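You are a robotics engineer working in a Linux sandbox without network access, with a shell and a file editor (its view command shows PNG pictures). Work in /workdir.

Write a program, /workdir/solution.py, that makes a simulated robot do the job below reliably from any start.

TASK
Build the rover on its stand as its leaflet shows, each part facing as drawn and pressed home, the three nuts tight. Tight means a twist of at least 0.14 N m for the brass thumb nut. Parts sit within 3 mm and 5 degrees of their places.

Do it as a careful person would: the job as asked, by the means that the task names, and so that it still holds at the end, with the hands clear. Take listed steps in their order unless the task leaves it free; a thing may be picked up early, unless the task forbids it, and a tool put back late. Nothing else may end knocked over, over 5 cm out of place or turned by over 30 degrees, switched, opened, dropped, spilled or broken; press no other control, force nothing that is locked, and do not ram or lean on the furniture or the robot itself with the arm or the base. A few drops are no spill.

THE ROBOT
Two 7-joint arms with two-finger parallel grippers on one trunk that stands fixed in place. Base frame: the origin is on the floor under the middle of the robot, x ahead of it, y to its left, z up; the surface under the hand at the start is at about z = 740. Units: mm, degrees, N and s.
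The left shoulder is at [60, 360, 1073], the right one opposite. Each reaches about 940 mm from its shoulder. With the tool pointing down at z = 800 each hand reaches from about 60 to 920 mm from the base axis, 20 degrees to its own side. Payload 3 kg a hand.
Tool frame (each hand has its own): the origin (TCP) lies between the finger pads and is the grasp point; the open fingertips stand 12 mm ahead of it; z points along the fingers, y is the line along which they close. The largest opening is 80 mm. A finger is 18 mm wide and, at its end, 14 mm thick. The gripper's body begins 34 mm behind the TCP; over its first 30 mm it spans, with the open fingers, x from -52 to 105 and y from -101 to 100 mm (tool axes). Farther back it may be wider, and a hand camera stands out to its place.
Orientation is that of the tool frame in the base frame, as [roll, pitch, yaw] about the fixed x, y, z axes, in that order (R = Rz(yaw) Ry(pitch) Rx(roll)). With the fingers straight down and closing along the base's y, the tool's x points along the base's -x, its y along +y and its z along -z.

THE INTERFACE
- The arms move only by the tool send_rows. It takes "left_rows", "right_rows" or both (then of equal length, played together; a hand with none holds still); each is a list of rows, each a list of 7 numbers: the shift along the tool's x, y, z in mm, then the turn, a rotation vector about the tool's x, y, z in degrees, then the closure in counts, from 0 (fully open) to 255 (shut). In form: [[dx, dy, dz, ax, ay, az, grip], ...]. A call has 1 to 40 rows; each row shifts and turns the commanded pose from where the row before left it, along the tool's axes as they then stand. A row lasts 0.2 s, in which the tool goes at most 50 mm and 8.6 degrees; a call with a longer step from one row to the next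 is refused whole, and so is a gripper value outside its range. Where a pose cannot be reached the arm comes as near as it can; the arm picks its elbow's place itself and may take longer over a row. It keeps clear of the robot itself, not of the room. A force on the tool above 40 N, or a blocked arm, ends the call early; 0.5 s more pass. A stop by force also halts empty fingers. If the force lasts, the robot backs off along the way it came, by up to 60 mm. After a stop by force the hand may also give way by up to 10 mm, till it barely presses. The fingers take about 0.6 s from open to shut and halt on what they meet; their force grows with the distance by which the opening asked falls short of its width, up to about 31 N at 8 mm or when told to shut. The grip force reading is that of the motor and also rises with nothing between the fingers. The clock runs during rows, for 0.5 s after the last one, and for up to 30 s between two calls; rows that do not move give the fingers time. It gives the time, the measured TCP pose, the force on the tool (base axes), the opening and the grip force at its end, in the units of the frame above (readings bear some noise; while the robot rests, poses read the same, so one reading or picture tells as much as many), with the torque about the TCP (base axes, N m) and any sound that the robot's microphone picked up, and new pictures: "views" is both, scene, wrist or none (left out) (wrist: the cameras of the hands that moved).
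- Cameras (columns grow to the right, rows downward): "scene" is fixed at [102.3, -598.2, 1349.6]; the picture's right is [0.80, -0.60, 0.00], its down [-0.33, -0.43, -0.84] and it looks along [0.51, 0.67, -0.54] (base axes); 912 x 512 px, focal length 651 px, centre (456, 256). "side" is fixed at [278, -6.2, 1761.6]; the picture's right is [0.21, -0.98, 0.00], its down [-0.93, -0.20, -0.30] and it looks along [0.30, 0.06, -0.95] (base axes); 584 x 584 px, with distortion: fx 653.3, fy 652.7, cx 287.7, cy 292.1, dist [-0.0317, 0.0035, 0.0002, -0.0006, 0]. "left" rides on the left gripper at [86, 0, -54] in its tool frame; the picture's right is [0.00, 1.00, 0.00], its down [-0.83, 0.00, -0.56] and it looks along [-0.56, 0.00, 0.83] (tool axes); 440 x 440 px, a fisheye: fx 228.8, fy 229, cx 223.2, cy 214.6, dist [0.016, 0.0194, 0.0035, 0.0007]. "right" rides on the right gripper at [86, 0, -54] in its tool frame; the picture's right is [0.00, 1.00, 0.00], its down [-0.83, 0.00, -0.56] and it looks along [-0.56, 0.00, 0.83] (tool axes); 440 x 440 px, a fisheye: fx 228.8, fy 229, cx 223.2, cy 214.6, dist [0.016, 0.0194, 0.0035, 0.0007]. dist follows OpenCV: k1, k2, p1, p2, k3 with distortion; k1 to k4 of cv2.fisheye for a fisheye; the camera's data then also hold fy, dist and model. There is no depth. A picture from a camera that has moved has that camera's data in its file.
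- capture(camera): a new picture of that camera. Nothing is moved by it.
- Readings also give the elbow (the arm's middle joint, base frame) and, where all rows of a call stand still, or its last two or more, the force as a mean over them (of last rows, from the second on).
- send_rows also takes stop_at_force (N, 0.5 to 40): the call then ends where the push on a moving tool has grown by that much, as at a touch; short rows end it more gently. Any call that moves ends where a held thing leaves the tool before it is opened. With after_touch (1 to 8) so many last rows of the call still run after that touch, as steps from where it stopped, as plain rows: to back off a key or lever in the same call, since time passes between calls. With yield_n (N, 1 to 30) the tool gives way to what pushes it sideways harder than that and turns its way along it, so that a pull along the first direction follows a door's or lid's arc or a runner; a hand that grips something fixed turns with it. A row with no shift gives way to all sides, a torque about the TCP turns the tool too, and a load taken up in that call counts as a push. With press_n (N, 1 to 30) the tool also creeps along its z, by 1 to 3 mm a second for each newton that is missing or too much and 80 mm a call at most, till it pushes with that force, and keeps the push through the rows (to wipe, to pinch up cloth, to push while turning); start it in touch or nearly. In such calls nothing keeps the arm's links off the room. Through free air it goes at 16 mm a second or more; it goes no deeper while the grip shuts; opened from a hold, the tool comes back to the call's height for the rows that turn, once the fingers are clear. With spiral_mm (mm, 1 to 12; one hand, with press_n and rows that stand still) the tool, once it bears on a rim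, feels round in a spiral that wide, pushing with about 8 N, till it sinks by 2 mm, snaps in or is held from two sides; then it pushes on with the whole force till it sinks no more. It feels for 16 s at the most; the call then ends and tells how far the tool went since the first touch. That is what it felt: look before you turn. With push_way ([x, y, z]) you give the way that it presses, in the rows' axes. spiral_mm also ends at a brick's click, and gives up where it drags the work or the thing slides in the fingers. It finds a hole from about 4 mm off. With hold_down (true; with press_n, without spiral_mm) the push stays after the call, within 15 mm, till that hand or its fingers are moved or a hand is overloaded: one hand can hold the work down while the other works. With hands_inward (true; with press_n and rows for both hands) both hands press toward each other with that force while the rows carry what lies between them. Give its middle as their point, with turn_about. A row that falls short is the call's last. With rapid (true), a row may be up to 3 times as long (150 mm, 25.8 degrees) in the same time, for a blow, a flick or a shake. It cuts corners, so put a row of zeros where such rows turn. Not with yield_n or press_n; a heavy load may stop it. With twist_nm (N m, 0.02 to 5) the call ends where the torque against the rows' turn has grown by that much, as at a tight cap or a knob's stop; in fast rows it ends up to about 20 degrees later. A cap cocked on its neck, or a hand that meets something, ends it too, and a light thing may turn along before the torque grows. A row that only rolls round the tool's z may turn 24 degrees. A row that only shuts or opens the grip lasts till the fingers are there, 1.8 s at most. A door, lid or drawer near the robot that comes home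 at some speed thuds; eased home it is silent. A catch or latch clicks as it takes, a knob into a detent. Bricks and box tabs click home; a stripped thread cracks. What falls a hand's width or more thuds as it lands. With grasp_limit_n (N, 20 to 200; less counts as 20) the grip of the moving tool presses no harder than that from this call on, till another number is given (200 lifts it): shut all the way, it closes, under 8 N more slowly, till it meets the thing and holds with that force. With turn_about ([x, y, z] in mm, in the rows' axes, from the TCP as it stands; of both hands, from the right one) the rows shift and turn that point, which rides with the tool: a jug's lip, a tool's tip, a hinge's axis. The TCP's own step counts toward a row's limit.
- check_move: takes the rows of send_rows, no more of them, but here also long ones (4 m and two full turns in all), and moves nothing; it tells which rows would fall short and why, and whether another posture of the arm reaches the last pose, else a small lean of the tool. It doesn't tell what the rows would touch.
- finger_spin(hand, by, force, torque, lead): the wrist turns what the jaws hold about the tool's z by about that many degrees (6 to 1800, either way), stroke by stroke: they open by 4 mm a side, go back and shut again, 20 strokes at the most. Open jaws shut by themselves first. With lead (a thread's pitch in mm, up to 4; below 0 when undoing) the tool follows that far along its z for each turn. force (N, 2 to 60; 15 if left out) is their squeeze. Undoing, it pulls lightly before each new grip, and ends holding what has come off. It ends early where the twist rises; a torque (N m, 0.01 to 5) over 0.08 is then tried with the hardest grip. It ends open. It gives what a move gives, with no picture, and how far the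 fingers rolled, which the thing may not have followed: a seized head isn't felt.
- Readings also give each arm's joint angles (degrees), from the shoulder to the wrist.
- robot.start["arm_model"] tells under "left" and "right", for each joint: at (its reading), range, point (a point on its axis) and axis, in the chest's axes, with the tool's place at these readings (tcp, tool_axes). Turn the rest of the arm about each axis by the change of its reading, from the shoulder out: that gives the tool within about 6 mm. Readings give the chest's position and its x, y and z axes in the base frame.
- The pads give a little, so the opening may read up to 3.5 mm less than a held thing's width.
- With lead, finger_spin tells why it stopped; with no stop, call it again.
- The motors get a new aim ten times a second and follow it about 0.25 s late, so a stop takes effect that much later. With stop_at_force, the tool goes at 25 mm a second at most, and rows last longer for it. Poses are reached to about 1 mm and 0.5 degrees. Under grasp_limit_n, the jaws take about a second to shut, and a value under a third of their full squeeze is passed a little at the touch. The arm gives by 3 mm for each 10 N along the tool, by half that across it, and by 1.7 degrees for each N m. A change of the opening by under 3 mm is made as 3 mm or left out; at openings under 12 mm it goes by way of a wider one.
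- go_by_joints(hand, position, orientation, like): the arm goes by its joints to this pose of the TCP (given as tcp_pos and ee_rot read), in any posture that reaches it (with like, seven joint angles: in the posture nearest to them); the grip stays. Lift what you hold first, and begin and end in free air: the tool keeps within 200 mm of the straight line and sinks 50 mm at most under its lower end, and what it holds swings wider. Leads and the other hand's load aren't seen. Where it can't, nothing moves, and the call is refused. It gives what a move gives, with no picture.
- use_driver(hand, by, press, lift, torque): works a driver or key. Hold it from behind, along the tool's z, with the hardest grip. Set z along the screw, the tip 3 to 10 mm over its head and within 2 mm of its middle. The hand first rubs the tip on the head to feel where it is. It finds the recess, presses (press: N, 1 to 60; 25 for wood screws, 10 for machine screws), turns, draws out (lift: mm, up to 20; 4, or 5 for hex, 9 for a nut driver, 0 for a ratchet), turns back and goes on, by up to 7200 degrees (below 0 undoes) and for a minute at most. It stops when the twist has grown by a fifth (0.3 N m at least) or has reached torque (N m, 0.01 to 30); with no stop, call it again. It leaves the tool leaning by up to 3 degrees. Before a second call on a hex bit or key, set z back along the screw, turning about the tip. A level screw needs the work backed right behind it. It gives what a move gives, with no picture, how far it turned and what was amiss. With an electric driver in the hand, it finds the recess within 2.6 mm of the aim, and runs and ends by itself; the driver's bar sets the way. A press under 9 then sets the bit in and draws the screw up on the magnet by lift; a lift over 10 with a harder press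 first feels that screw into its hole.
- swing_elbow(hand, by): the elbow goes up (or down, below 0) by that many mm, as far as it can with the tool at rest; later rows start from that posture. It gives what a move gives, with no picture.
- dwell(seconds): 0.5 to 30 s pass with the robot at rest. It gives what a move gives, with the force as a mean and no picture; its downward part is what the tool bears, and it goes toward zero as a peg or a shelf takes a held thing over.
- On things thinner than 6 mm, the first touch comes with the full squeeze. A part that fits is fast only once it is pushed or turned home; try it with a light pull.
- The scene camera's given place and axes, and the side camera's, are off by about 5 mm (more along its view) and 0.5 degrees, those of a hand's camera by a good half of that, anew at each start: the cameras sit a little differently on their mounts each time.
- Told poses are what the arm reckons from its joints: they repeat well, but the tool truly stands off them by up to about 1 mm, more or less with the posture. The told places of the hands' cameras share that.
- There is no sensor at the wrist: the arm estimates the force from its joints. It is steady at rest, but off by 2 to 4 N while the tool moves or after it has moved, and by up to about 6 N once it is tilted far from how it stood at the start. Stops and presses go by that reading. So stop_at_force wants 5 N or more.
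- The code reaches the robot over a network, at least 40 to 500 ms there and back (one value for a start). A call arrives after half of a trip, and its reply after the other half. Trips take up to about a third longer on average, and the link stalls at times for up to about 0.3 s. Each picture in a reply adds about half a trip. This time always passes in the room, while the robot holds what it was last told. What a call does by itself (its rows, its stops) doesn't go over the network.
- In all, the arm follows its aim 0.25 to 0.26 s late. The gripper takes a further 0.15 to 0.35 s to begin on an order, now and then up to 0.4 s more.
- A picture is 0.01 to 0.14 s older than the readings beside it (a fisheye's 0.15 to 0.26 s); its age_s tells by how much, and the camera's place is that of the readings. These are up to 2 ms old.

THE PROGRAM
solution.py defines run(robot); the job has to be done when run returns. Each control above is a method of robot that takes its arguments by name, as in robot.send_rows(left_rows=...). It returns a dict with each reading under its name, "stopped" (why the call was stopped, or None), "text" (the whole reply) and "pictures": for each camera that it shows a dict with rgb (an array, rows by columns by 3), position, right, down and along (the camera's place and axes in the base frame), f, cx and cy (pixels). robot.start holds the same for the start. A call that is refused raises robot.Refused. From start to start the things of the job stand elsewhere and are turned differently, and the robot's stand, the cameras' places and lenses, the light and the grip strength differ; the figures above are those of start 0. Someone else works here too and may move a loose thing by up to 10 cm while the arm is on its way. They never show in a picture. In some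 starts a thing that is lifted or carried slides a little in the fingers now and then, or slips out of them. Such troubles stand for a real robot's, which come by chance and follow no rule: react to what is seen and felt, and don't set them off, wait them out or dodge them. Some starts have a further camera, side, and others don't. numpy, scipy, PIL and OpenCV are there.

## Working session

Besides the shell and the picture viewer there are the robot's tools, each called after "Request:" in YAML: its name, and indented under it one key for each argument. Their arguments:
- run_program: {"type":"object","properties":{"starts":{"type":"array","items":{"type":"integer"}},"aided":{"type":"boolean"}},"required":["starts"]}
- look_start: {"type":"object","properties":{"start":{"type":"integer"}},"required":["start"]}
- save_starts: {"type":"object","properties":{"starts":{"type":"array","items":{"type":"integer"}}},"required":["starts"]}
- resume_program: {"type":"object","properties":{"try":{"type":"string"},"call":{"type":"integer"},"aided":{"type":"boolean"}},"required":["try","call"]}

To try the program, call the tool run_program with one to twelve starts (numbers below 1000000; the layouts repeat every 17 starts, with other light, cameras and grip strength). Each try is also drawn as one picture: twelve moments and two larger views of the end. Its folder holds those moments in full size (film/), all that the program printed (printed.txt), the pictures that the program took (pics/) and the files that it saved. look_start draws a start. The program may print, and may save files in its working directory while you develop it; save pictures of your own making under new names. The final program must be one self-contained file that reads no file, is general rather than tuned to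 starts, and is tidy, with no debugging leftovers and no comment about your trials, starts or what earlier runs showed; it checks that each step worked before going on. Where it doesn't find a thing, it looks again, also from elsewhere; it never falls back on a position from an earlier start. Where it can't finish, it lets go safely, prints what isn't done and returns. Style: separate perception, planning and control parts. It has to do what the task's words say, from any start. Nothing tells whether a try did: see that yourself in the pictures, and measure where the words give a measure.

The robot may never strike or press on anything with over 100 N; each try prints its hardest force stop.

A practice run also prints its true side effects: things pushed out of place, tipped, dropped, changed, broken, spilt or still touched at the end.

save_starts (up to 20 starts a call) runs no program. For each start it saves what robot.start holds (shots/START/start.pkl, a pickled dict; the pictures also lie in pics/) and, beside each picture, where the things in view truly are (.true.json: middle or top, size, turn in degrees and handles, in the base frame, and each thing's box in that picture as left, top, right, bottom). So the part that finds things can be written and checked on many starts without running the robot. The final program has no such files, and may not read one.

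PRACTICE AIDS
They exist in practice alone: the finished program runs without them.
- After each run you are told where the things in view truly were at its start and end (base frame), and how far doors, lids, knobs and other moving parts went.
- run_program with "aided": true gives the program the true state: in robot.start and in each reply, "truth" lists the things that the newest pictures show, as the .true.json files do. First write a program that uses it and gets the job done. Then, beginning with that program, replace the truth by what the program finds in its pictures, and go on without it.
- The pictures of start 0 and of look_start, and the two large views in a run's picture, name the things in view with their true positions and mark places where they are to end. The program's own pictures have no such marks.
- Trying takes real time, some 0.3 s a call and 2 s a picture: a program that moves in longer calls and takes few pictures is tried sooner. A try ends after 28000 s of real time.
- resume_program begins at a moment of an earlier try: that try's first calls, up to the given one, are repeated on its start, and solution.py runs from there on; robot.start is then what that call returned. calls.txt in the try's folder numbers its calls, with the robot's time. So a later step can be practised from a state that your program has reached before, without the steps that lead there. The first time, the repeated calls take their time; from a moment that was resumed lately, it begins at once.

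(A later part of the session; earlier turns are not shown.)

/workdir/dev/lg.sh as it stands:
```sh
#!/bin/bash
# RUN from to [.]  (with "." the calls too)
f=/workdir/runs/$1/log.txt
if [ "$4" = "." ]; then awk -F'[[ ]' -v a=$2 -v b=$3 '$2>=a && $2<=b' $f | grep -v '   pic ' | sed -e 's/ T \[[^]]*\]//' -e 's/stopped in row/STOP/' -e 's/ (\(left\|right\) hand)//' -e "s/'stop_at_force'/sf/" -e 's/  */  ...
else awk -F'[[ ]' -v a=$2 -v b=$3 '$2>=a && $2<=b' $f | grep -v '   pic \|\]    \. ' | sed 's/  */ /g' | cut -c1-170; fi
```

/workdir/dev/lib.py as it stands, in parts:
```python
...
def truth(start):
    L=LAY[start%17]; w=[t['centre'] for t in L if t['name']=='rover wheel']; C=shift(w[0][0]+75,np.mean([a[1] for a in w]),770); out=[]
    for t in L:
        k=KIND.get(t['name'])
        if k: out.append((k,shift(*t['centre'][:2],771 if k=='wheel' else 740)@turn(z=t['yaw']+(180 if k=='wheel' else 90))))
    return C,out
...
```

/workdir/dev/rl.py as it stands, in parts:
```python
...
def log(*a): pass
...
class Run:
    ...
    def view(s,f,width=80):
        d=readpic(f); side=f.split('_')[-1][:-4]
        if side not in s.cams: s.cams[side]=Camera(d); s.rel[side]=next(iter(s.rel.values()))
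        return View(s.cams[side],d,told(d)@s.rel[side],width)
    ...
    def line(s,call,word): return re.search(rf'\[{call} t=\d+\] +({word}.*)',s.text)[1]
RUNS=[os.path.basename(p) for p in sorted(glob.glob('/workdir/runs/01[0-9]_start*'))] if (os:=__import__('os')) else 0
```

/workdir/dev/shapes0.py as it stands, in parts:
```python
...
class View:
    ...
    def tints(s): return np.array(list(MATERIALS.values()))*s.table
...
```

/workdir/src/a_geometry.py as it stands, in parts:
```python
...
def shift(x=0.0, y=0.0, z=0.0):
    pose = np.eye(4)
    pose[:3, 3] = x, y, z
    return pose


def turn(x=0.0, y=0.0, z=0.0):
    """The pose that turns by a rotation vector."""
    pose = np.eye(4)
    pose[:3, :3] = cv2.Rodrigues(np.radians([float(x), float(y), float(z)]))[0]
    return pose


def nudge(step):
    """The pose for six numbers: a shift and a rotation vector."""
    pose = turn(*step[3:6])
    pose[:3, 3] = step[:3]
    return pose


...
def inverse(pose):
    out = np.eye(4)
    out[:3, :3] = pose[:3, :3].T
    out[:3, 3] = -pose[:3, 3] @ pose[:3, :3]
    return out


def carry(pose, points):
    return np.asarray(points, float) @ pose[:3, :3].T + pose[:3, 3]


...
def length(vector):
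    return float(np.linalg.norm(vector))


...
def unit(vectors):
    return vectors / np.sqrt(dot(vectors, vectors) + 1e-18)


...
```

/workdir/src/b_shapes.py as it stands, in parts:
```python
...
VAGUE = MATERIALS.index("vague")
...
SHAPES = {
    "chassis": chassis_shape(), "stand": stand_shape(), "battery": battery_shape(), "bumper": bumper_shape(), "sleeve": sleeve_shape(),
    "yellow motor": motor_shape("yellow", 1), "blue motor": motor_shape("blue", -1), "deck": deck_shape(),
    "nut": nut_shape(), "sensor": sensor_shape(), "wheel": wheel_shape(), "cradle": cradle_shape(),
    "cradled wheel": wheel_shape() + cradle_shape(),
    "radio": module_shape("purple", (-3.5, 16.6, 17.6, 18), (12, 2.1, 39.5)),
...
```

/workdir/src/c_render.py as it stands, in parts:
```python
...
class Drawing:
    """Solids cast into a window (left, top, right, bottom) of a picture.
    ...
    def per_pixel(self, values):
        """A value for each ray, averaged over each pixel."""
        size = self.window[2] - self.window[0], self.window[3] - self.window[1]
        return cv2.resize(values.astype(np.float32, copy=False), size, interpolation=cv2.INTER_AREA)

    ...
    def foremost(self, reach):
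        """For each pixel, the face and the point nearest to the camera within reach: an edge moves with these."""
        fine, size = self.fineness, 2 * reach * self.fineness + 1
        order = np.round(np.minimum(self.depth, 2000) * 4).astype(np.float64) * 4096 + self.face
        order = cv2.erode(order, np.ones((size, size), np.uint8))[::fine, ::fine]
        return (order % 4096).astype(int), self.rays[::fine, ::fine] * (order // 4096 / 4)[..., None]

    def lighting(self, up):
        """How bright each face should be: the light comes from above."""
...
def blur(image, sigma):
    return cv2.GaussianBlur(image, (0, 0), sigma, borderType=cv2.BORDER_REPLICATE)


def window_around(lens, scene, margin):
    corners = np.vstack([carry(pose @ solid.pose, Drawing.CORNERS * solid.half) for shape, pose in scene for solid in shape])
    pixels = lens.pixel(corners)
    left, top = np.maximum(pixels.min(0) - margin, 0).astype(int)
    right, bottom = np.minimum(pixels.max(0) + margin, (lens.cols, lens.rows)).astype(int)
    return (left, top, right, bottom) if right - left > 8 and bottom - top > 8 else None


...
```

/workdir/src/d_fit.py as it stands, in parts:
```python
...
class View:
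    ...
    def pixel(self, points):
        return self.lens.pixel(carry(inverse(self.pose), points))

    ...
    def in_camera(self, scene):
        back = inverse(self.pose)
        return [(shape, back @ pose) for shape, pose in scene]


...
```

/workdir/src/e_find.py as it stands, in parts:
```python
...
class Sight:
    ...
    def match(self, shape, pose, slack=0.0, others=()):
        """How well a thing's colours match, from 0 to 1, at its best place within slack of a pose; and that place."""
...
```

View /workdir/pics/m.png

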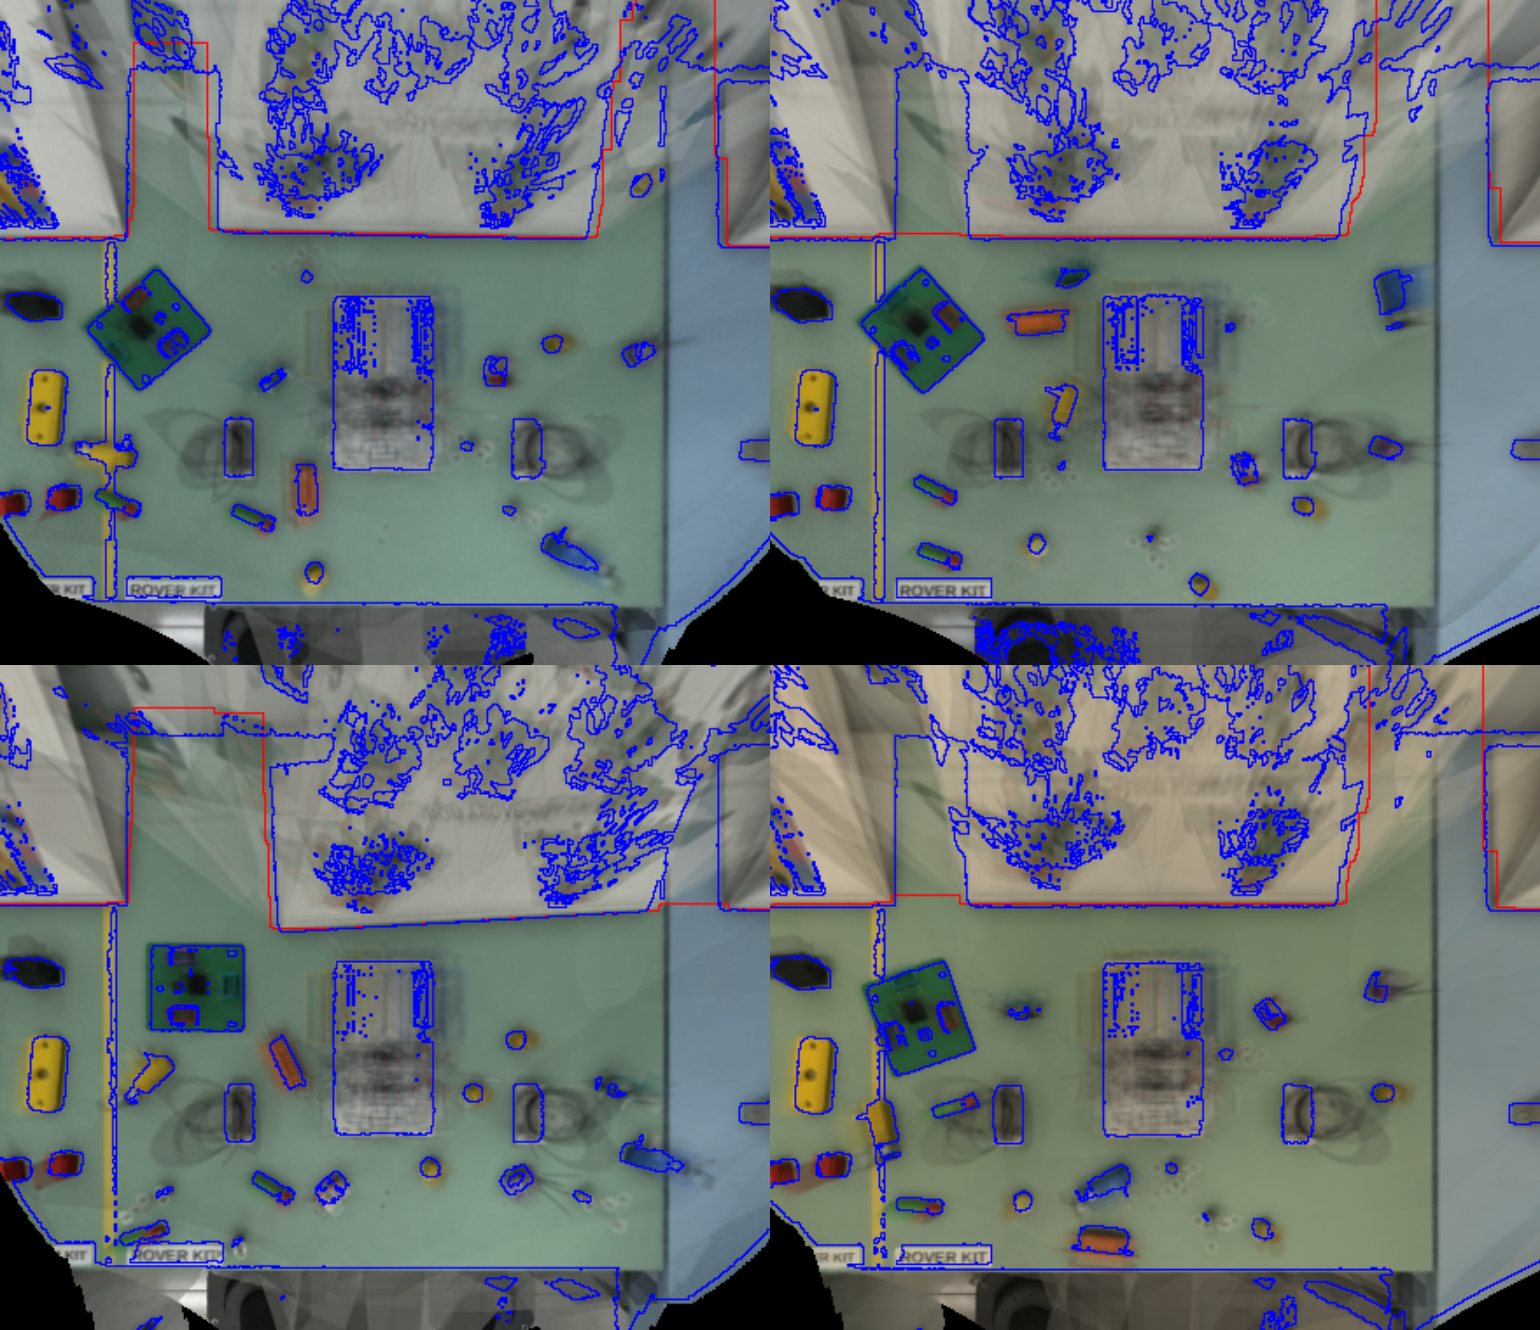

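```bash
cd /workdir && cat > dev/x_edge.py <<'E'
def edge_field(image):
    """For each pixel, the strength of its edge and the doubled direction, which is the same from either side."""
    dx, dy = (cv2.Scharr(image, cv2.CV_32F, n, 1 - n) / 32 for n in (1, 0))
    return (dx * dx + dy * dy).sum(2), np.dstack([(dx * dx - dy * dy).sum(2), 2 * (dx * dy).sum(2)])


def seen_edges(view, floor=0.012, size=3):
    energy, way = edge_field(np.log(blur(view.image, 0.6) + 0.15 * view.bench.mean()).astype(np.float32))
    return way / (cv2.dilate(energy, np.ones((size, size), np.uint8)) + 3 * floor ** 2)[..., None]


def outline(view, shape, pose, others=(), floor=0.02):
    scene = view.in_camera([(shape, pose), view.fingers, *others])
    window = window_around(view.lens, scene[:1], 5)
    if window is None: return 0.0
    left, top, right, bottom = window
    drawing = Drawing(view.lens, scene, window, 2)
    colours = view.tints[drawing.material] * drawing.lighting(view.up)[:, None]
    colours[0] = view.bench
    energy, way = edge_field(np.log(blur(drawing.per_pixel(colours[drawing.face]), 1.0) + 0.15 * view.bench.mean()).astype(np.float32))
    own = (drawing.owner[drawing.foremost(2)[0]] == 0) & (view.usable[top:bottom, left:right] > 0)
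    own &= blur(drawing.per_pixel((drawing.material == VAGUE)[drawing.face]), 1.0) < 0.05
    drawn = way / (cv2.dilate(energy, np.ones((5, 5), np.uint8)) + 3 * 0.04 ** 2)[..., None] * own[..., None]
    seen = seen_edges(view, floor)[top:bottom, left:right]
    return float((seen * drawn).sum() / (np.linalg.norm(drawn, axis=2).sum() + 1))


def slide(before, after, shape, pose):
    scene = before.in_camera([(shape, before.tool @ pose), before.fingers])
    left, top, right, bottom = window = window_around(before.lens, scene[:1], 5)
    drawing = Drawing(before.lens, scene, window, 1)
    face, points = drawing.foremost(2)
    fingers = cv2.dilate((drawing.owner[drawing.face] == 1).astype(np.uint8), np.ones((9, 9), np.uint8))
    edges = seen_edges(before, 0.02, 5)[top:bottom, left:right]
    strength = np.linalg.norm(edges, axis=2) * (drawing.owner[face] == 0) * (fingers == 0) * before.usable[top:bottom, left:right]
    rows, cols = np.nonzero(strength > 0.5)
    pick = np.s_[::len(rows) // 400 + 1]
    rows, cols = rows[pick], cols[pick]
    eye = inverse(before.tool) @ before.pose
    points, edges = carry(eye, points[rows, cols]), edges[rows, cols]
    target = seen_edges(after, 0.02, 5)
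    middle = points.mean(0)
    ray = unit((middle - eye[:3, 3]) * (1, 0, 1))
    shifts = np.array([a * ray + b * np.cross(ray, (0, 1, 0)) for a in np.arange(-9, 9.1, 1) for b in np.arange(-9, 9.1, 0.25)])
    best, zero = (-1, None, 0), None
    pinch = np.array([0, 0, 7.0])
    for pitch in np.arange(-30, 30.1, 1.5):
        spin = shift(*middle) @ turn(y=pitch) @ shift(*-middle)
        pixels = before.lens.pixel(carry(inverse(eye), carry(spin, points) + shifts[:, None])).astype(np.float32)
        score = (cv2.remap(target, pixels, None, cv2.INTER_LINEAR) * edges).sum((1, 2)) / (edges * edges).sum()
        way = carry(spin, pinch) - pinch + shifts
        merit = score - 0.012 * np.hypot(np.linalg.norm(way, axis=1), pitch / 3)
        n = merit.argmax()
        if pitch == 0: zero = score[len(shifts) // 2]
        if merit[n] > best[0]: best = merit[n], np.r_[way[n, [0, 2]], pitch], score[n]
    return best[1], best[2], zero, len(rows)
E
cat > dev/t_slide.py <<'E'
exec(open('/workdir/dev/rl.py').read()); exec(open('/workdir/dev/x_edge.py').read())
for name in sys.argv[1:] or RUNS:
    r=Run(name); out=[]; first_=None; n=0; zs=[]
    for prev,rec in zip(r.R,r.R[1:]):
        if rec['label']!='hand': continue
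        v,scene=r.rec(rec); m=re.match(r'in hand (.*?) ([\d.]+) \[(.*)\]',r.line(rec['call'],'in hand')); step=np.array(m[3].split(),float)
        if prev['label']=='confirm':
            fr=shift(z=7); first_=v,inverse(fr@nudge(step)@inverse(fr))@inverse(v.tool)@scene[0][1]; continue
        t=time.time(); s,sc,z,k=slide(first_[0],v,SHAPES[m[1]],first_[1]); n+=1
        if np.abs(s/(1,1,3)).max()>0.6 or sc<0.4: out.append(f"{rec['call']} {m[1]} {s.round(1).tolist()} {sc:.2f}/{z:.2f} n{k}")
        else: zs.append(z)
    print(name[4:],n,f'zero min {min(zs):.2f} med {np.median(zs):.2f} {time.time()-t:.1f}s |','; '.join(out),flush=True)
E
timeout 570 python3 dev/t_slide.py
```

```text
start0 5 zero min 0.47 med 0.65 1.1s | 220 blue motor [0.0, 0.0, 0.0] 0.39/0.39 n344
start4 19 zero min 0.46 med 0.57 1.2s | 140 bumper [-0.9, 0.1, -3.0] 0.59/0.57 n374
start7 18 zero min 0.45 med 0.73 1.1s | 176 bumper [-0.4, -0.7, 1.5] 0.72/0.38 n314; 227 bumper [-0.1, -0.3, 3.0] 0.76/0.71 n308; 236 bumper [-2.1, 0.5, 0.0] 0.77/0.29 n308; 245 bumper [-0.5, -0.8, 0.0] 0.75/0.17 n308; 284 bumper [0.4, -1.1, -1.5] 0.78/0.26 n334; 293 bumper [-1.4, -0.2, -1.5] 0.79/0.31 n334; 400 bumper [0.5, -1.0, 0.0] 0.61/0.43 n318
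start102 17 zero min 0.45 med 0.60 1.0s | 
start103 30 zero min 0.18 med 0.53 1.0s | 167 yellow motor [0.8, -0.3, 1.5] 0.50/0.47 n301; 204 blue motor [0.2, 0.2, 0.0] 0.32/0.29 n380; 380 nut [0.1, -1.6, 0.0] 0.49/0.08 n334; 383 nut [0.1, -1.6, 0.0] 0.50/0.08 n334; 390 nut [0.4, -1.6, -9.0] 0.49/0.23 n334; 393 nut [-0.5, -1.2, -9.0] 0.49/0.21 n334; 445 nut [0.3, -1.2, 0.0] 0.41/0.15 n306; 479 nut [-0.4, -0.6, 0.0] 0.58/0.22 n332; 486 nut [-0.6, -0.8, 0.0] 0.52/0.18 n332; 570 nut [-0.4, -0.6, 0.0] 0.55/0.22 n314; 605 nut [0.3, -1.2, 0.0] 0.53/0.19 n340; 612 nut [-0.6, -0.8, 0.0] 0.52/0.15 n340
start104 15 zero min 0.49 med 0.58 0.9s | 
start105 8 zero min 0.42 med 0.65 0.8s | 198 yellow motor [1.4, -0.7, 3.0] 0.48/0.42 n328; 257 sleeve [0.1, 0.5, 4.5] 0.60/0.58 n216
start107 11 zero min 0.46 med 0.63 0.7s | 269 blue motor [1.1, 1.9, 3.0] 0.64/0.26 n356; 278 blue motor [-0.3, 2.3, -1.5] 0.64/0.28 n356; 287 blue motor [-0.0, 2.5, 4.5] 0.62/0.33 n356
start108 11 zero min 0.42 med 0.51 1.1s | 140 bumper [-0.9, 0.3, 1.5] 0.50/0.48 n315; 176 yellow motor [0.9, -0.5, 0.0] 0.37/0.36 n316; 212 blue motor [-0.0, 1.8, 1.5] 0.44/0.22 n313; 314 sleeve [0.0, 0.0, 0.0] 0.37/0.37 n244
start109 17 zero min 0.40 med 0.51 1.3s | 149 battery [0.9, -0.5, 0.0] 0.34/0.33 n309; 175 bumper [-0.9, 0.3, 1.5] 0.62/0.59 n395; 260 blue motor [0.0, 0.0, 0.0] 0.28/0.28 n343; 668 nut [-0.0, 0.2, 3.0] 0.44/0.39 n308; 775 sensor [0.0, 0.0, 0.0] 0.35/0.35 n286
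start110 18 zero min 0.42 med 0.58 1.4s | 201 blue motor [0.0, 0.0, 0.0] 0.34/0.34 n393
start111 13 zero min 0.51 med 0.59 0.8s | 169 yellow motor [0.9, -0.5, 0.0] 0.54/0.51 n351
start112 21 zero min 0.45 med 0.56 1.1s | 159 yellow motor [0.0, 0.0, 0.0] 0.38/0.38 n346; 316 deck [0.0, 0.0, 0.0] 0.38/0.38 n395; 536 nut [0.0, 0.0, 0.0] 0.39/0.39 n335; 873 sensor [-0.2, -0.3, -3.0] 0.60/0.57 n330
start113 7 zero min 0.50 med 0.57 1.0s | 183 blue motor [0.0, 0.0, 0.0] 0.39/0.39 n322
start114 9 zero min 0.45 med 0.53 0.7s | 236 yellow motor [0.9, -0.4, 0.0] 0.48/0.47 n338; 265 blue motor [0.0, 0.0, 0.0] 0.34/0.34 n381
```

```bash
cd /workdir && cat > dev/t_out.py <<'E'
exec(open('/workdir/dev/rl.py').read()); exec(open('/workdir/dev/x_edge.py').read())
from collections import defaultdict
D=defaultdict(list)
for name in sys.argv[1:] or RUNS:
    r=Run(name); C,T=truth(r.start)
    for rec in r.R:
        if rec['label']!='confirm': continue
        v,scene=r.rec(rec); m=re.match(r'confirm (.*?) ([\d.]+) \[(.*)\]',r.line(rec['call'],'confirm'))
        o=outline(v,SHAPES[m[1]],scene[0][1],scene[1:]); p=scene[0][1][:2,3]
        d=min([length(p-q[:2,3]) for k,q in T if k==m[1]] or [0])
        D[m[1]].append((float(m[2]),o,d,name[9:],rec['call'],p.astype(int).tolist()))
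for k,L in D.items():
    good=[x for x in L if x[2]<4]; a=np.array([x[:2] for x in good])
    print(k,len(good),'class',np.percentile(a[:,0],[0,5,50]),'edge',np.percentile(a[:,1],[0,3,10,50]))
    print('    low:',[(x[3],x[4],round(x[0],2),round(x[1],2)) for x in sorted(good,key=lambda x:x[1])[:4]])
    print('    other:',' '.join(f'{x[3]}/{x[4]}:{x[0]:.2f},{x[1]:.2f}' for x in L if x[2]>=4))
E
timeout 570 python3 dev/t_out.py
```

```text
battery 60 class [0.   0.77 0.9 ] edge [-0.02  0.41  0.42  0.53]
    low: [('4', 55, 0.0, -0.02), ('107', 112, 0.86, 0.4), ('108', 103, 0.88, 0.41), ('105', 88, 0.73, 0.41)]
    other: 4/60:0.00,0.00 4/96:0.89,0.54 4/99:0.67,0.51 7/69:0.00,0.00 7/119:0.94,0.59 7/122:0.76,0.57 109/116:0.71,0.18 109/129:0.77,0.18 109/133:0.94,0.55 109/137:0.94,0.57 109/140:0.73,0.56 114/113:0.95,0.53 114/124:0.96,0.61 114/127:0.89,0.55
bumper 54 class [0.49 0.7  0.92] edge [0.07 0.09 0.27 0.56]
    low: [('7', 418, 0.67, 0.07), ('7', 372, 0.71, 0.08), ('7', 368, 0.73, 0.09), ('7', 415, 0.49, 0.17)]
    other: 
yellow motor 26 class [0.86 0.89 0.92] edge [0.35 0.36 0.42 0.52]
    low: [('4', 158, 0.89, 0.35), ('114', 202, 0.86, 0.36), ('111', 143, 0.94, 0.42), ('104', 201, 0.91, 0.43)]
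    other: 0/147:0.91,0.50 0/150:0.91,0.41 0/159:0.91,0.54 0/163:0.92,0.55 0/166:0.93,0.43 0/182:0.91,0.54 0/185:0.93,0.43 104/211:0.90,0.55 104/224:0.93,0.59 104/227:0.94,0.56 105/174:0.84,0.52 105/184:0.93,0.59 105/187:0.94,0.49 107/182:0.00,-0.02 107/205:0.93,0.55 107/208:0.92,0.48 111/153:0.93,0.41 111/157:0.94,0.57 111/160:0.96,0.56 114/213:0.90,0.43 114/224:0.92,0.59 114/227:0.97,0.57
blue motor 31 class [0.84 0.87 0.92] edge [0.36 0.37 0.4  0.49]
    low: [('0', 211, 0.91, 0.36), ('104', 263, 0.84, 0.37), ('4', 185, 0.88, 0.37), ('107', 308, 0.89, 0.4)]
    other: 104/275:0.91,0.54 104/281:0.93,0.56 104/284:0.96,0.52 109/236:0.00,-0.01 109/248:0.88,0.45 109/251:0.90,0.36
sleeve 87 class [0.62 0.72 0.83] edge [0.28 0.3  0.32 0.45]
    low: [('102', 276, 0.89, 0.28), ('107', 367, 0.89, 0.29), ('103', 278, 0.83, 0.29), ('108', 266, 0.85, 0.3)]
    other: 105/309:0.70,0.15 105/312:0.71,0.06 105/315:0.71,0.16 105/318:0.72,0.07 105/321:0.72,0.06 105/324:0.78,0.04 105/347:0.75,0.06 105/350:0.70,-0.06 105/357:0.74,0.15 105/360:0.74,0.03 105/367:0.69,0.05 107/390:0.69,0.18 107/393:0.73,0.06 107/396:0.72,0.06 107/399:0.68,-0.05 107/421:0.81,0.01 107/425:0.73,0.11 107/429:0.73,0.12 107/432:0.63,-0.02 107/439:0.72,0.11 107/442:0.63,-0.01 107/447:0.72,0.10 107/450:0.63,-0.01 107/455:0.72,0.11 107/458:0.63,0.00 108/289:0.56,0.05 110/289:0.52,-0.06 113/270:0.62,0.07 113/328:0.72,0.13 113/332:0.69,0.06 113/340:0.69,0.06 113/348:0.70,0.07 113/355:0.43,-0.05 113/359:0.65,0.14
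wheel 22 class [0.78 0.84 0.87] edge [0.27 0.29 0.33 0.44]
    low: [('112', 1064, 0.84, 0.27), ('102', 866, 0.78, 0.3), ('102', 833, 0.85, 0.33), ('0', 259, 0.89, 0.41)]
    other: 0/243:0.86,-0.03 0/259:0.89,-0.05
deck 27 class [0.52 0.52 0.79] edge [0.23 0.26 0.28 0.46]
    low: [('112', 307, 0.76, 0.23), ('104', 408, 0.73, 0.27), ('111', 316, 0.78, 0.28), ('110', 373, 0.85, 0.28)]
    other: 108/352:0.85,0.55 108/355:0.82,0.45 111/328:0.74,0.40 111/332:0.89,0.39 111/335:0.87,0.24
nut 48 class [0.93 0.94 0.98] edge [0.31 0.4  0.42 0.54]
    low: [('111', 361, 0.95, 0.31), ('112', 337, 0.94, 0.4), ('111', 391, 0.95, 0.4), ('104', 439, 0.94, 0.4)]
    other: 103/407:0.98,0.61 103/419:0.98,0.66 103/422:1.00,0.50 103/458:0.98,0.61 103/461:0.99,0.61 103/464:1.00,0.54 103/499:0.98,0.62 103/502:0.99,0.60 103/505:1.00,0.51 103/541:0.99,0.59 103/544:0.99,0.61 103/547:1.00,0.49 103/584:0.99,0.62 103/587:0.98,0.62 103/590:1.00,0.53 103/626:0.99,0.63 103/629:0.99,0.61 103/632:1.00,0.48 103/645:0.99,0.61 103/648:0.98,0.61 103/651:1.00,0.51 103/664:0.99,0.62 111/452:0.98,0.60 111/456:0.99,0.59 111/459:0.94,0.45 112/659:0.00,-0.00 112/675:0.98,0.57 112/678:0.93,0.39
sensor 17 class [0.74 0.76 0.83] edge [0.36 0.37 0.41 0.5 ]
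    low: [('110', 732, 0.82, 0.36), ('107', 56, 0.79, 0.39), ('110', 729, 0.82, 0.42), ('102', 739, 0.77, 0.45)]
    other: 107/68:0.17,0.05 110/744:0.85,0.43 110/755:0.89,0.51 110/758:0.80,0.39 112/906:0.88,0.52 112/918:0.88,0.52 112/921:0.83,0.45 114/61:0.82,0.54
driver 14 class [0.71 0.71 0.83] edge [0.31 0.33 0.37 0.47]
    low: [('112', 959, 0.78, 0.31), ('110', 804, 0.82, 0.35), ('102', 767, 0.83, 0.41), ('109', 51, 0.71, 0.41)]
    other: 7/61:0.87,0.64 104/63:0.87,0.52 104/1146:0.88,0.56 104/1149:0.87,0.49 104/1159:0.78,0.52 104/1163:0.90,0.56 104/1166:0.83,0.54 104/1183:0.56,0.20 104/1186:0.68,0.33 104/1189:0.54,0.28 104/1194:0.67,0.30 104/1197:0.56,0.27 104/1200:0.69,0.31 104/1203:0.56,0.27 104/1208:0.66,0.32 104/1211:0.56,0.27 104/1216:0.68,0.32 104/1219:0.55,0.25 104/1224:0.67,0.31 104/1227:0.56,0.28 109/63:0.86,0.60 109/791:0.77,0.52 109/794:0.75,0.42 110/815:0.85,0.49 110/826:0.88,0.50 110/829:0.82,0.41 112/971:0.81,0.49 112/983:0.75,0.46 112/986:0.76,0.40
radio 10 class [0.72 0.76 0.86] edge [0.38 0.38 0.39 0.42]
    low: [('109', 823, 0.81, 0.38), ('102', 799, 0.81, 0.39), ('110', 862, 0.86, 0.39), ('4', 715, 0.86, 0.41)]
    other: 109/838:0.86,0.51 109/841:0.91,0.56 109/844:0.86,0.47
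```

```bash
cd /workdir && python3 - <<'E'
import re,glob
from collections import defaultdict
D=defaultdict(list)
for f in sorted(glob.glob('/workdir/runs/011_start*/log.txt')):
    if '103' in f: continue
    cur=''
    for l in open(f):
        m=re.match(r'\[\d+ t=\d+\]\s+(felt|spiral|pressed) (.*?) (-?[\d.]+)(.*)',l)
        if m:
            cur+=f"{m[1][0]}{float(m[3]):.1f}"+('!' if 'True' in m[4] and m[1]!='pressed' else '')+('X' if m[1]=='pressed' and 'False' in m[4] else ''); name=m[2].split()[-1]
        if ('DONE' in l or 'SETBACK' in l) and cur: D[name].append(cur); cur=''
for k,v in D.items(): print(k,' '.join(v))
E
dev/lg.sh 011_start112 866 900 . 130 | grep -v 'n=1 \[' | cut -c1-130
```

```text
battery f10.9s2.6p-3.3 f4.2p-0.2 f10.5s-0.2!p-0.2 f10.8s0.2!p0.1 f4.1p-0.1 f8.7s0.3!p0.2 f9.7s-0.8!p-1.1 f10.2s0.3!p0.3 f10.2s0.0!p0.0 f10.6s-0.5!p-0.5 f10.9s0.2!p0.2 f10.4s-0.2!p-0.3 f10.6s2.0p-2.0 f10.4s-0.4!p-0.4 f9.7s2.3p-3.3 f10.6s-0.3!p-0.4 f5.2s0.0!p0.0 f4.0p-0.2 f4.0p-0.1 f4.4p-0.4 f4.4p0.3 f10.0s0.5!p0.5
bumper f6.0s1.3p0.0 f4.8s0.0!p-0.1 f4.0s1.1p-0.2 f6.3s1.1p-0.2 f6.2s1.0p-0.1 f4.8s1.1p-0.1 f5.3s1.2p-0.2 f6.2s0.8p-0.3 f5.8s1.0p-0.4 f4.8s0.9p-0.2 f4.7s1.0p-0.1
motor f6.1s1.5p0.4 f1.2p0.0 f1.4p0.1 f1.4p0.0 f1.4p0.3 f1.1p0.1 f1.2p-0.0 f8.7s3.7f8.5s5.8f7.8s5.4 f6.1s1.3p0.1 f5.7s1.1p0.1 f3.2s3.0p1.6 f1.7p0.6 f1.3p0.0 f5.7s0.0!p0.0 f5.8s0.0!p0.0 f5.0s0.8p-0.4 f1.6p0.3 f5.7s1.4p-0.0 f1.4p0.7 f5.9s1.8p0.2 f5.6s0.1!p0.1 f5.3s1.2p-0.0 f1.3p0.2
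sleeve f36.7s-0.1 f36.4s-0.1 f0.3 f14.1s7.9f5.1s-1.4 f0.0 f37.4s-0.1 f22.7s-1.4 f0.2 f35.0s-0.3 f0.2 f-0.1 f35.3s-0.1 f0.2 f-0.2 f0.0 f36.4s0.3 f-0.1 f-0.0 f0.2 f35.6s-0.4 f35.6s-1.1 f0.0 f35.9s0.2 f36.3s-0.3 f36.8s-0.1 f36.2s0.1 f0.1 f9.8s-1.3 f0.1 f36.2s-0.2
deck f0.0 f0.2 f0.0 f0.3 f-0.3 f9.3s-0.4 f9.8s-0.2
nut f6.6 f6.4 f6.7 f6.6 f5.8 f6.4 f6.8 f7.0 f6.5 f6.5 f7.1 f6.5 f6.7 f6.7 f7.4 f13.8s7.1 f8.5s5.6 f6.6 f6.6 f6.7
sensor f5.9s1.5p0.2 f6.7s0.6!p0.6 f1.2p0.3 f6.6s6.6f6.5s1.6p0.3 f8.3s7.6f6.7s4.0f9.2s4.0 f6.1s0.3!p0.3
module f6.6s1.3p0.0 f6.8s0.2!p0.2 f4.5s1.5p0.0 f6.4s3.6p-0.1 f1.5p0.3 f6.7s3.6p0.1 f4.8s1.5p0.4 f6.1s-0.4!p-0.4
wheel f5.7s-2.6p-4.1 f7.4s-3.0p-4.5 f-1.4p-3.5 f7.0s-2.4p-4.0 f-1.8p-4.6 f-1.4p-2.9 f-1.8p-4.6 f7.9s-1.6p-3.2
[867 t=1488] in hand sensor 0.87 [ 0. 0.1 -0.1 0. -3.8 -0.2]
[868 t=1489] . r n=3 [ 821.3 -246.5 799.4] yaw=-17 err=0.8/0.2 w=13.0 F [-0.1 2.3 2.6] q [ 16 54 -8 83 -4 28 -148] 
[869 t=1491] . r n=3 [ 822. -245.9 865.9] yaw=-17 err=0.9/0.1 w=13.0 F [ 0.3 -1.2 3.2] q [ 16 47 -9 85 -3 33 -149] 
[870 t=1494] . r n=10 [701.3 -18.6 866.4] yaw=-91 err=1.4/0.3 w=13.0 F [-0.7 -2. 0.7] q [ 47 55 -24 68 4 69 -60] 
[873 t=1495] rover [-0.2 0.8 0.1 0. -0. 0.2]
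[873 t=1495] in hand sensor 0.84 [ 0.3 -0.8 -1.9 0.2 -7. -0.7]
[873 t=1495] slide [ 1.1 -0.8 -1.9 0.2 -7. -0.7] score 0.84 0.87 width 13.00 13.00
[873 t=1495] replanned hold 1.40 0.15
[875 t=1498] . r n=2 [701.5 -17.7 832.5] yaw=-92 err=0.2/0.2 w=13.0 F [-0.5 0.3 -0.6] q [ 47 62 -24 60 1 74 -56] 
[876 t=1499] . r n=4 {sf: 7} [701.2 -17.7 831.7] yaw=-92 err=10.5/0.2 w=13.0 F [-0.5 0.5 -0.4] q [ 47 62 -24 60 1 74 -56] STOP 3: 
[876 t=1499] felt sensor 8.29
[877 t=1516] . r n=3 {'press_n': 14, 'spiral_mm': 3.5} [700.2 -22.2 831. ] yaw=-93 err=4.7/1.8 w=13.0 F [ 2.1 -1.3 9.6] q [ 46 61 
[877 t=1516] spiral sensor 7.60 lateral [-1.2 -4.4 7.6] False
[878 t=1518] . r n=4 {sf: 9} [698.1 -20.7 840.1] yaw=-93 err=4.6/0.5 w=13.0 F [-1.7 -0.4 0.4] q [ 46 60 -23 62 0 75 -54] 
[880 t=1519] rover [-0.9 0. -0. 0. -0.1 0.6]
[880 t=1519] in hand sensor 0.84 [ 0.1 0.1 0.6 -0.2 2.1 -0.1]
[880 t=1519] slide [-0.2 0.1 0.6 -0.2 2.1 -0.1] score 0.84 0.87 width 13.00 13.00
[882 t=1521] . r n=2 [697.7 -16.1 832.7] yaw=-91 err=3.6/0.6 w=13.0 F [-4.8 -1.9 10.2] q [ 46 61 -22 61 -1 74 -56] 
[883 t=1522] . r n=2 [700.9 -18. 829.8] yaw=-91 err=2.6/0.4 w=13.0 F [-2.9 0.3 5.1] q [ 46 62 -22 61 -1 73 -56] 
[884 t=1524] . r n=2 [700.7 -18.6 830.9] yaw=-91 err=1.6/0.2 w=13.0 F [-2. -1.5 2.7] q [ 46 62 -22 61 -1 74 -56] 
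[885 t=1525] . r n=4 {sf: 7} [700.5 -18.6 830.1] yaw=-91 err=7.2/0.2 w=13.0 F [-1.9 -0.9 2. ] q [ 46 62 -22 61 -1 74 -56] STOP 4: 
[885 t=1525] felt sensor 6.69
[886 t=1535] . r n=3 {'press_n': 14, 'spiral_mm': 3.5} [701.4 -13.5 827.4] yaw=-90 err=5.8/1.4 w=13.0 F [-2.7 -1.4 4.5] q [ 45 63 
[886 t=1535] spiral sensor 3.97 lateral [0.2 4.8 4. ] False
[887 t=1537] . r n=5 {sf: 9} [701.9 -13.3 842.2] yaw=-90 err=1.8/0.1 w=13.0 F [ 0.6 -0.7 1.5] q [ 45 62 -21 58 -2 76 -57] 
[889 t=1538] rover [ 1.1 0.4 0.1 0.1 -0. 0.1]
[889 t=1538] in hand sensor 0.79 [-0.1 0.1 -1. 0.2 -4.3 -0.8]
[889 t=1538] slide [ 0.4 0.1 -1. 0.2 -4.3 -0.8] score 0.79 0.87 width 13.00 13.00
[891 t=1540] . r n=2 [703.2 -16.9 832.7] yaw=-91 err=0.8/0.2 w=13.0 F [-3.9 0.3 4.6] q [ 45 62 -21 58 -2 76 -55] 
[892 t=1541] . r n=2 [703.1 -17.2 832.6] yaw=-91 err=0.4/0.4 w=13.0 F [-3.3 2.5 4.6] q [ 45 62 -21 60 -2 74 -55] 
[893 t=1542] . r n=2 [703.1 -17.1 832.7] yaw=-91 err=0.5/0.1 w=13.0 F [-2.1 2.1 4.2] q [ 45 62 -21 59 -2 75 -55] 
[894 t=1544] . r n=4 {sf: 7} [702.9 -17. 832.6] yaw=-92 err=11.5/0.3 w=13.0 F [-1.5 0.7 0.6] q [ 45 62 -21 60 -2 74 -55] STOP 3: t
[894 t=1544] felt sensor 9.20
[895 t=1552] . r n=3 {'press_n': 14, 'spiral_mm': 3.5} [700. -13.4 827.4] yaw=-91 err=7.0/0.9 w=13.0 F [-1.9 -0.7 6.9] q [ 45 62 -
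[895 t=1552] spiral sensor 4.00 lateral [-1.8 4.2 4. ] False
[896 t=1553] . r n=4 [700.2 -13.6 840.1] yaw=-91 err=1.8/0.1 w=13.0 F [-0.7 1. 2. ] q [ 45 61 -20 60 -3 75 -55] 
[896 t=1553] SETBACK the part doesn't go in
[898 t=1556] . r n=7 [ 550.2 -217.9 860.3] yaw=-136 err=1.7/0.1 w=13.0 F [-1. 0.9 1.3] q [ 49 27 -30 118 3 62 -28] 
[899 t=1558] . r n=3 [ 550.3 -218.6 791.3] yaw=-136 err=1.6/0.1 w=13.0 F [-1.5 -0.7 1.5] q [ 47 36 -28 117 7 54 -30] 
[900 t=1558] . r n=2 [ 550.3 -218.7 791.5] yaw=-136 err=1.4/0.1 w=13.0 F [-1.6 -0.6 1. ] q [ 47 36 -28 117 7 55 -30] 
```

```bash
cd /workdir && grep -h 'seat .* wheel' runs/01[01]*/log.txt | sed 's/  */ /g' | cut -c1-120; dev/lg.sh 011_start102 826 850 . 150 | cut -c1-150; python3 dev/vw.py 011_start102 833,836,842 m30 | tail -2;  grep 'pic' runs/011_start102/log.txt | tail -10 | tr '\n' ' '
```

```text
[774 t=1243] seat left wheel 0.92 [-0.3 -1. -0.1 1.8 -5. -1.2] rover [-0.6 -0.8 0.5 0. -0.1 -1.2]
[805 t=1293] seat right wheel 0.95 [ 0.2 -1.1 -0.1 1.8 3.3 0.2] rover [-0.3 0.9 0.4 -0. 0.1 0.6]
[853 t=1262] seat left wheel 0.93 [-1.2 -1.5 -0.3 1.5 -2.5 -0.4] rover [-1. -1.3 0.8 -0. 0. -0.6]
[889 t=1314] seat right wheel 0.85 [ 1.7 -2.1 0.3 1.2 -0.1 0.4] rover [ 0.9 1.7 0.6 -0. -0. 1.3]
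[900 t=1413] seat left wheel 0.89 [-0. -1.6 0.5 1.3 -1.3 -1. ] rover [ 0.2 -0.2 0.1 0. -0.2 -2.1]
[935 t=1467] seat right wheel 0.83 [ 0.1 -2. 0.8 1.2 3.2 1.1] rover [-0. 1. 0.4 -0. 0. 2.3]
[918 t=1563] seat left wheel 0.92 [-1.1 -1.5 0.3 1.5 -4.3 -0.8] rover [-0.4 -1.6 0.8 0. -0.1 -1.2]
[951 t=1615] seat right wheel 0.85 [ 1.4 -1.9 0. 1.4 5.8 1. ] rover [-0.3 1.7 0.7 -0.1 0.1 1. ]
[1086 t=1851] seat left wheel 0.89 [-0.9 -1.9 -0.3 1.4 -0.2 -0.3] rover [-0.4 -0.9 0.6 0. -0.1 -1.3]
[1124 t=1906] seat right wheel 0.91 [ 1.7 -1.8 0.4 1.4 1.6 0.8] rover [ 0.8 0.9 0.2 -0.1 0.1 1.5]
[826 t=1215] . l n=9 [604.9 197.8 840.7] yaw=91 err=2.5/0.3 w=71.5 F [-0.1 -0.8 1. ] q [ 16 26 -2 120 23 40 -93] 
[827 t=1216] . l n=2 [604.8 198.1 840.3] yaw=91 err=2.1/0.3 w=71.5 F [ 0. -1. 0.2] q [ 16 26 -2 120 23 40 -93] 
[828 t=1217] . l n=2 [606.1 199.5 838.9] yaw=91 err=0.6/0.4 w=71.5 F [-0.1 -0.8 1.8] q [ 16 26 -2 120 23 40 -93] 
[829 t=1218] . l n=1 [606.1 199.4 838.9] yaw=91 err=0.5/0.4 w=71.5 F [ 0.2 -0.7 2. ] q [ 16 26 -2 120 23 40 -93] 
[830 t=1218] confirm wheel 0.90 [-1. 1.1 0.1]
[831 t=1221] . l n=13 {sf: 7} [607.2 197.7 778.6] yaw=91 err=0.5/0.4 w=71.5 F [ 1.1 -1.1 0.6] q [ 16 34 -2 118 26 34 -97] 
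[832 t=1222] . l n=1 [607. 197.7 778.7] yaw=91 err=0.3/0.4 w=71.5 F [ 0.9 -1.2 0.6] q [ 16 34 -2 118 26 34 -97] 
[833 t=1222] confirm wheel 0.85 [-0. 2.7 0.6]
[834 t=1224] . l n=2 [606.8 197.7 778.8] yaw=91 err=0.3/0.2 w=55.0 F [ 1.7 -1.6 -1.1] q [ 17 34 -2 118 26 34 -96] 
[835 t=1225] . l n=1 [606.8 197.7 778.8] yaw=91 err=0.3/0.2 w=55.0 F [ 1.6 -1.8 -1. ] q [ 17 34 -2 118 26 34 -96] 
[836 t=1225] in hand wheel 0.84 [ 0.2 0.1 0.2 0.8 0.8 -0.3]
[837 t=1226] . l n=3 [606.5 198.3 813.3] yaw=91 err=0.7/0.2 w=55.0 F [ 2. -0.9 -0.9] q [ 17 29 -3 119 24 37 -95] 
[838 t=1228] . l n=2 [606.2 198.2 858.1] yaw=91 err=1.0/0.3 w=55.0 F [-1. 2.5 -2.3] q [ 18 24 -3 120 22 42 -92] 
[839 t=1230] . l n=4 [743.9 120.3 859. ] yaw=90 err=1.0/0.3 w=55.0 F [-0.6 1.3 -1. ] q [ 20 44 -4 86 19 48 -85] 
[840 t=1232] . l n=3 [743.4 119.7 789.3] yaw=90 err=0.5/0.3 w=55.0 F [ 0.8 1.6 -0.7] q [ 19 51 -2 84 20 42 -86] 
[841 t=1232] . l n=1 [743.4 119.6 789.3] yaw=90 err=0.4/0.3 w=55.0 F [ 0.6 1.5 -0.9] q [ 19 51 -2 84 20 42 -86] 
[842 t=1232] rover [ 0.2 -1.7 1.4 -0.1 0.2 0.8]
[842 t=1232] in hand wheel 0.89 [ 0.4 0.2 -0.7 0.3 -1.4 0.5]
[842 t=1232] slide [ 0.5 0.2 -0.7 0.3 -1.4 0.5] score 0.89 0.84 width 55.00 55.00
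[843 t=1234] . l n=1 [743.2 118.6 789.5] yaw=90 err=0.5/0.1 w=55.0 F [ 1.6 1.2 -1.3] q [ 20 51 -2 84 20 42 -86] 
[844 t=1235] . l n=2 [743. 113.1 789.2] yaw=90 err=0.2/0.1 w=55.0 F [1.5 2. 0.2] q [ 20 52 -2 84 20 42 -85] 
[845 t=1236] . l n=6 {sf: 7} [743.3 104.2 789. ] yaw=90 err=7.9/0.1 w=55.0 F [ 1.7 0.2 -1.6] q [ 20 52 -2 83 19 42 -84] STOP 6: touch
[845 t=1236] felt left wheel 5.71
[846 t=1254] . l n=3 {'press_n': 14, 'spiral_mm': 3.5} [743.4 95.8 788.5] yaw=90 err=8.4/1.0 w=55.0 F [4.6 9.4 7.8] q [ 20 52 -1 82 17 42 -83] 
[846 t=1254] spiral left wheel -2.60 lateral [-0.6 2.6 -0.9] False
[847 t=1256] . l n=3 [744.2 95.1 788.3] yaw=90 err=4.6/0.4 w=55.0 F [ 2.1 18. 9. ] q [ 20 53 -1 82 17 42 -82] 
[848 t=1257] . l n=3 [744.5 94.3 788.9] yaw=90 err=8.1/0.5 w=55.0 F [ 1.4 22.7 9.8] q [ 21 53 -1 82 16 43 -82] heard: snap
[849 t=1258] . l n=3 [744.5 94.3 788.8] yaw=90 err=0.1/0.3 w=55.0 F [3.7 8.8 8.6] q [ 20 53 -1 82 17 42 -82] 
[849 t=1258] pressed left wheel -4.07 True
[850 t=1260] . l n=2 [744.4 94.4 788.9] yaw=90 err=0.1/0.3 w=60.0 F [-0.1 0.1 0.5] q [ 20 53 -1 82 16 42 -82] 
[833 t=1222]     pic 99 confirm [836 t=1225]     pic 100 hand [842 t=1232]     pic 101 hand [853 t=1262]     pic 102 seat [858 t=1272] take wheel [ 605.7 -135.6  771. ] right cost 2.4 tilt -12 skew 0 width 55.6 pick 0.2 open 72 place 1.9 [519.  33.  25. -90.] [676.  55.  16. -76.] [863 t=1282]     pic 103 confirm [866 t=1286]     pic 104 confirm [869 t=1289]     pic 105 hand [875 t=1294]     pic 106 hand [889 t=1314]     pic 107 seat 
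```

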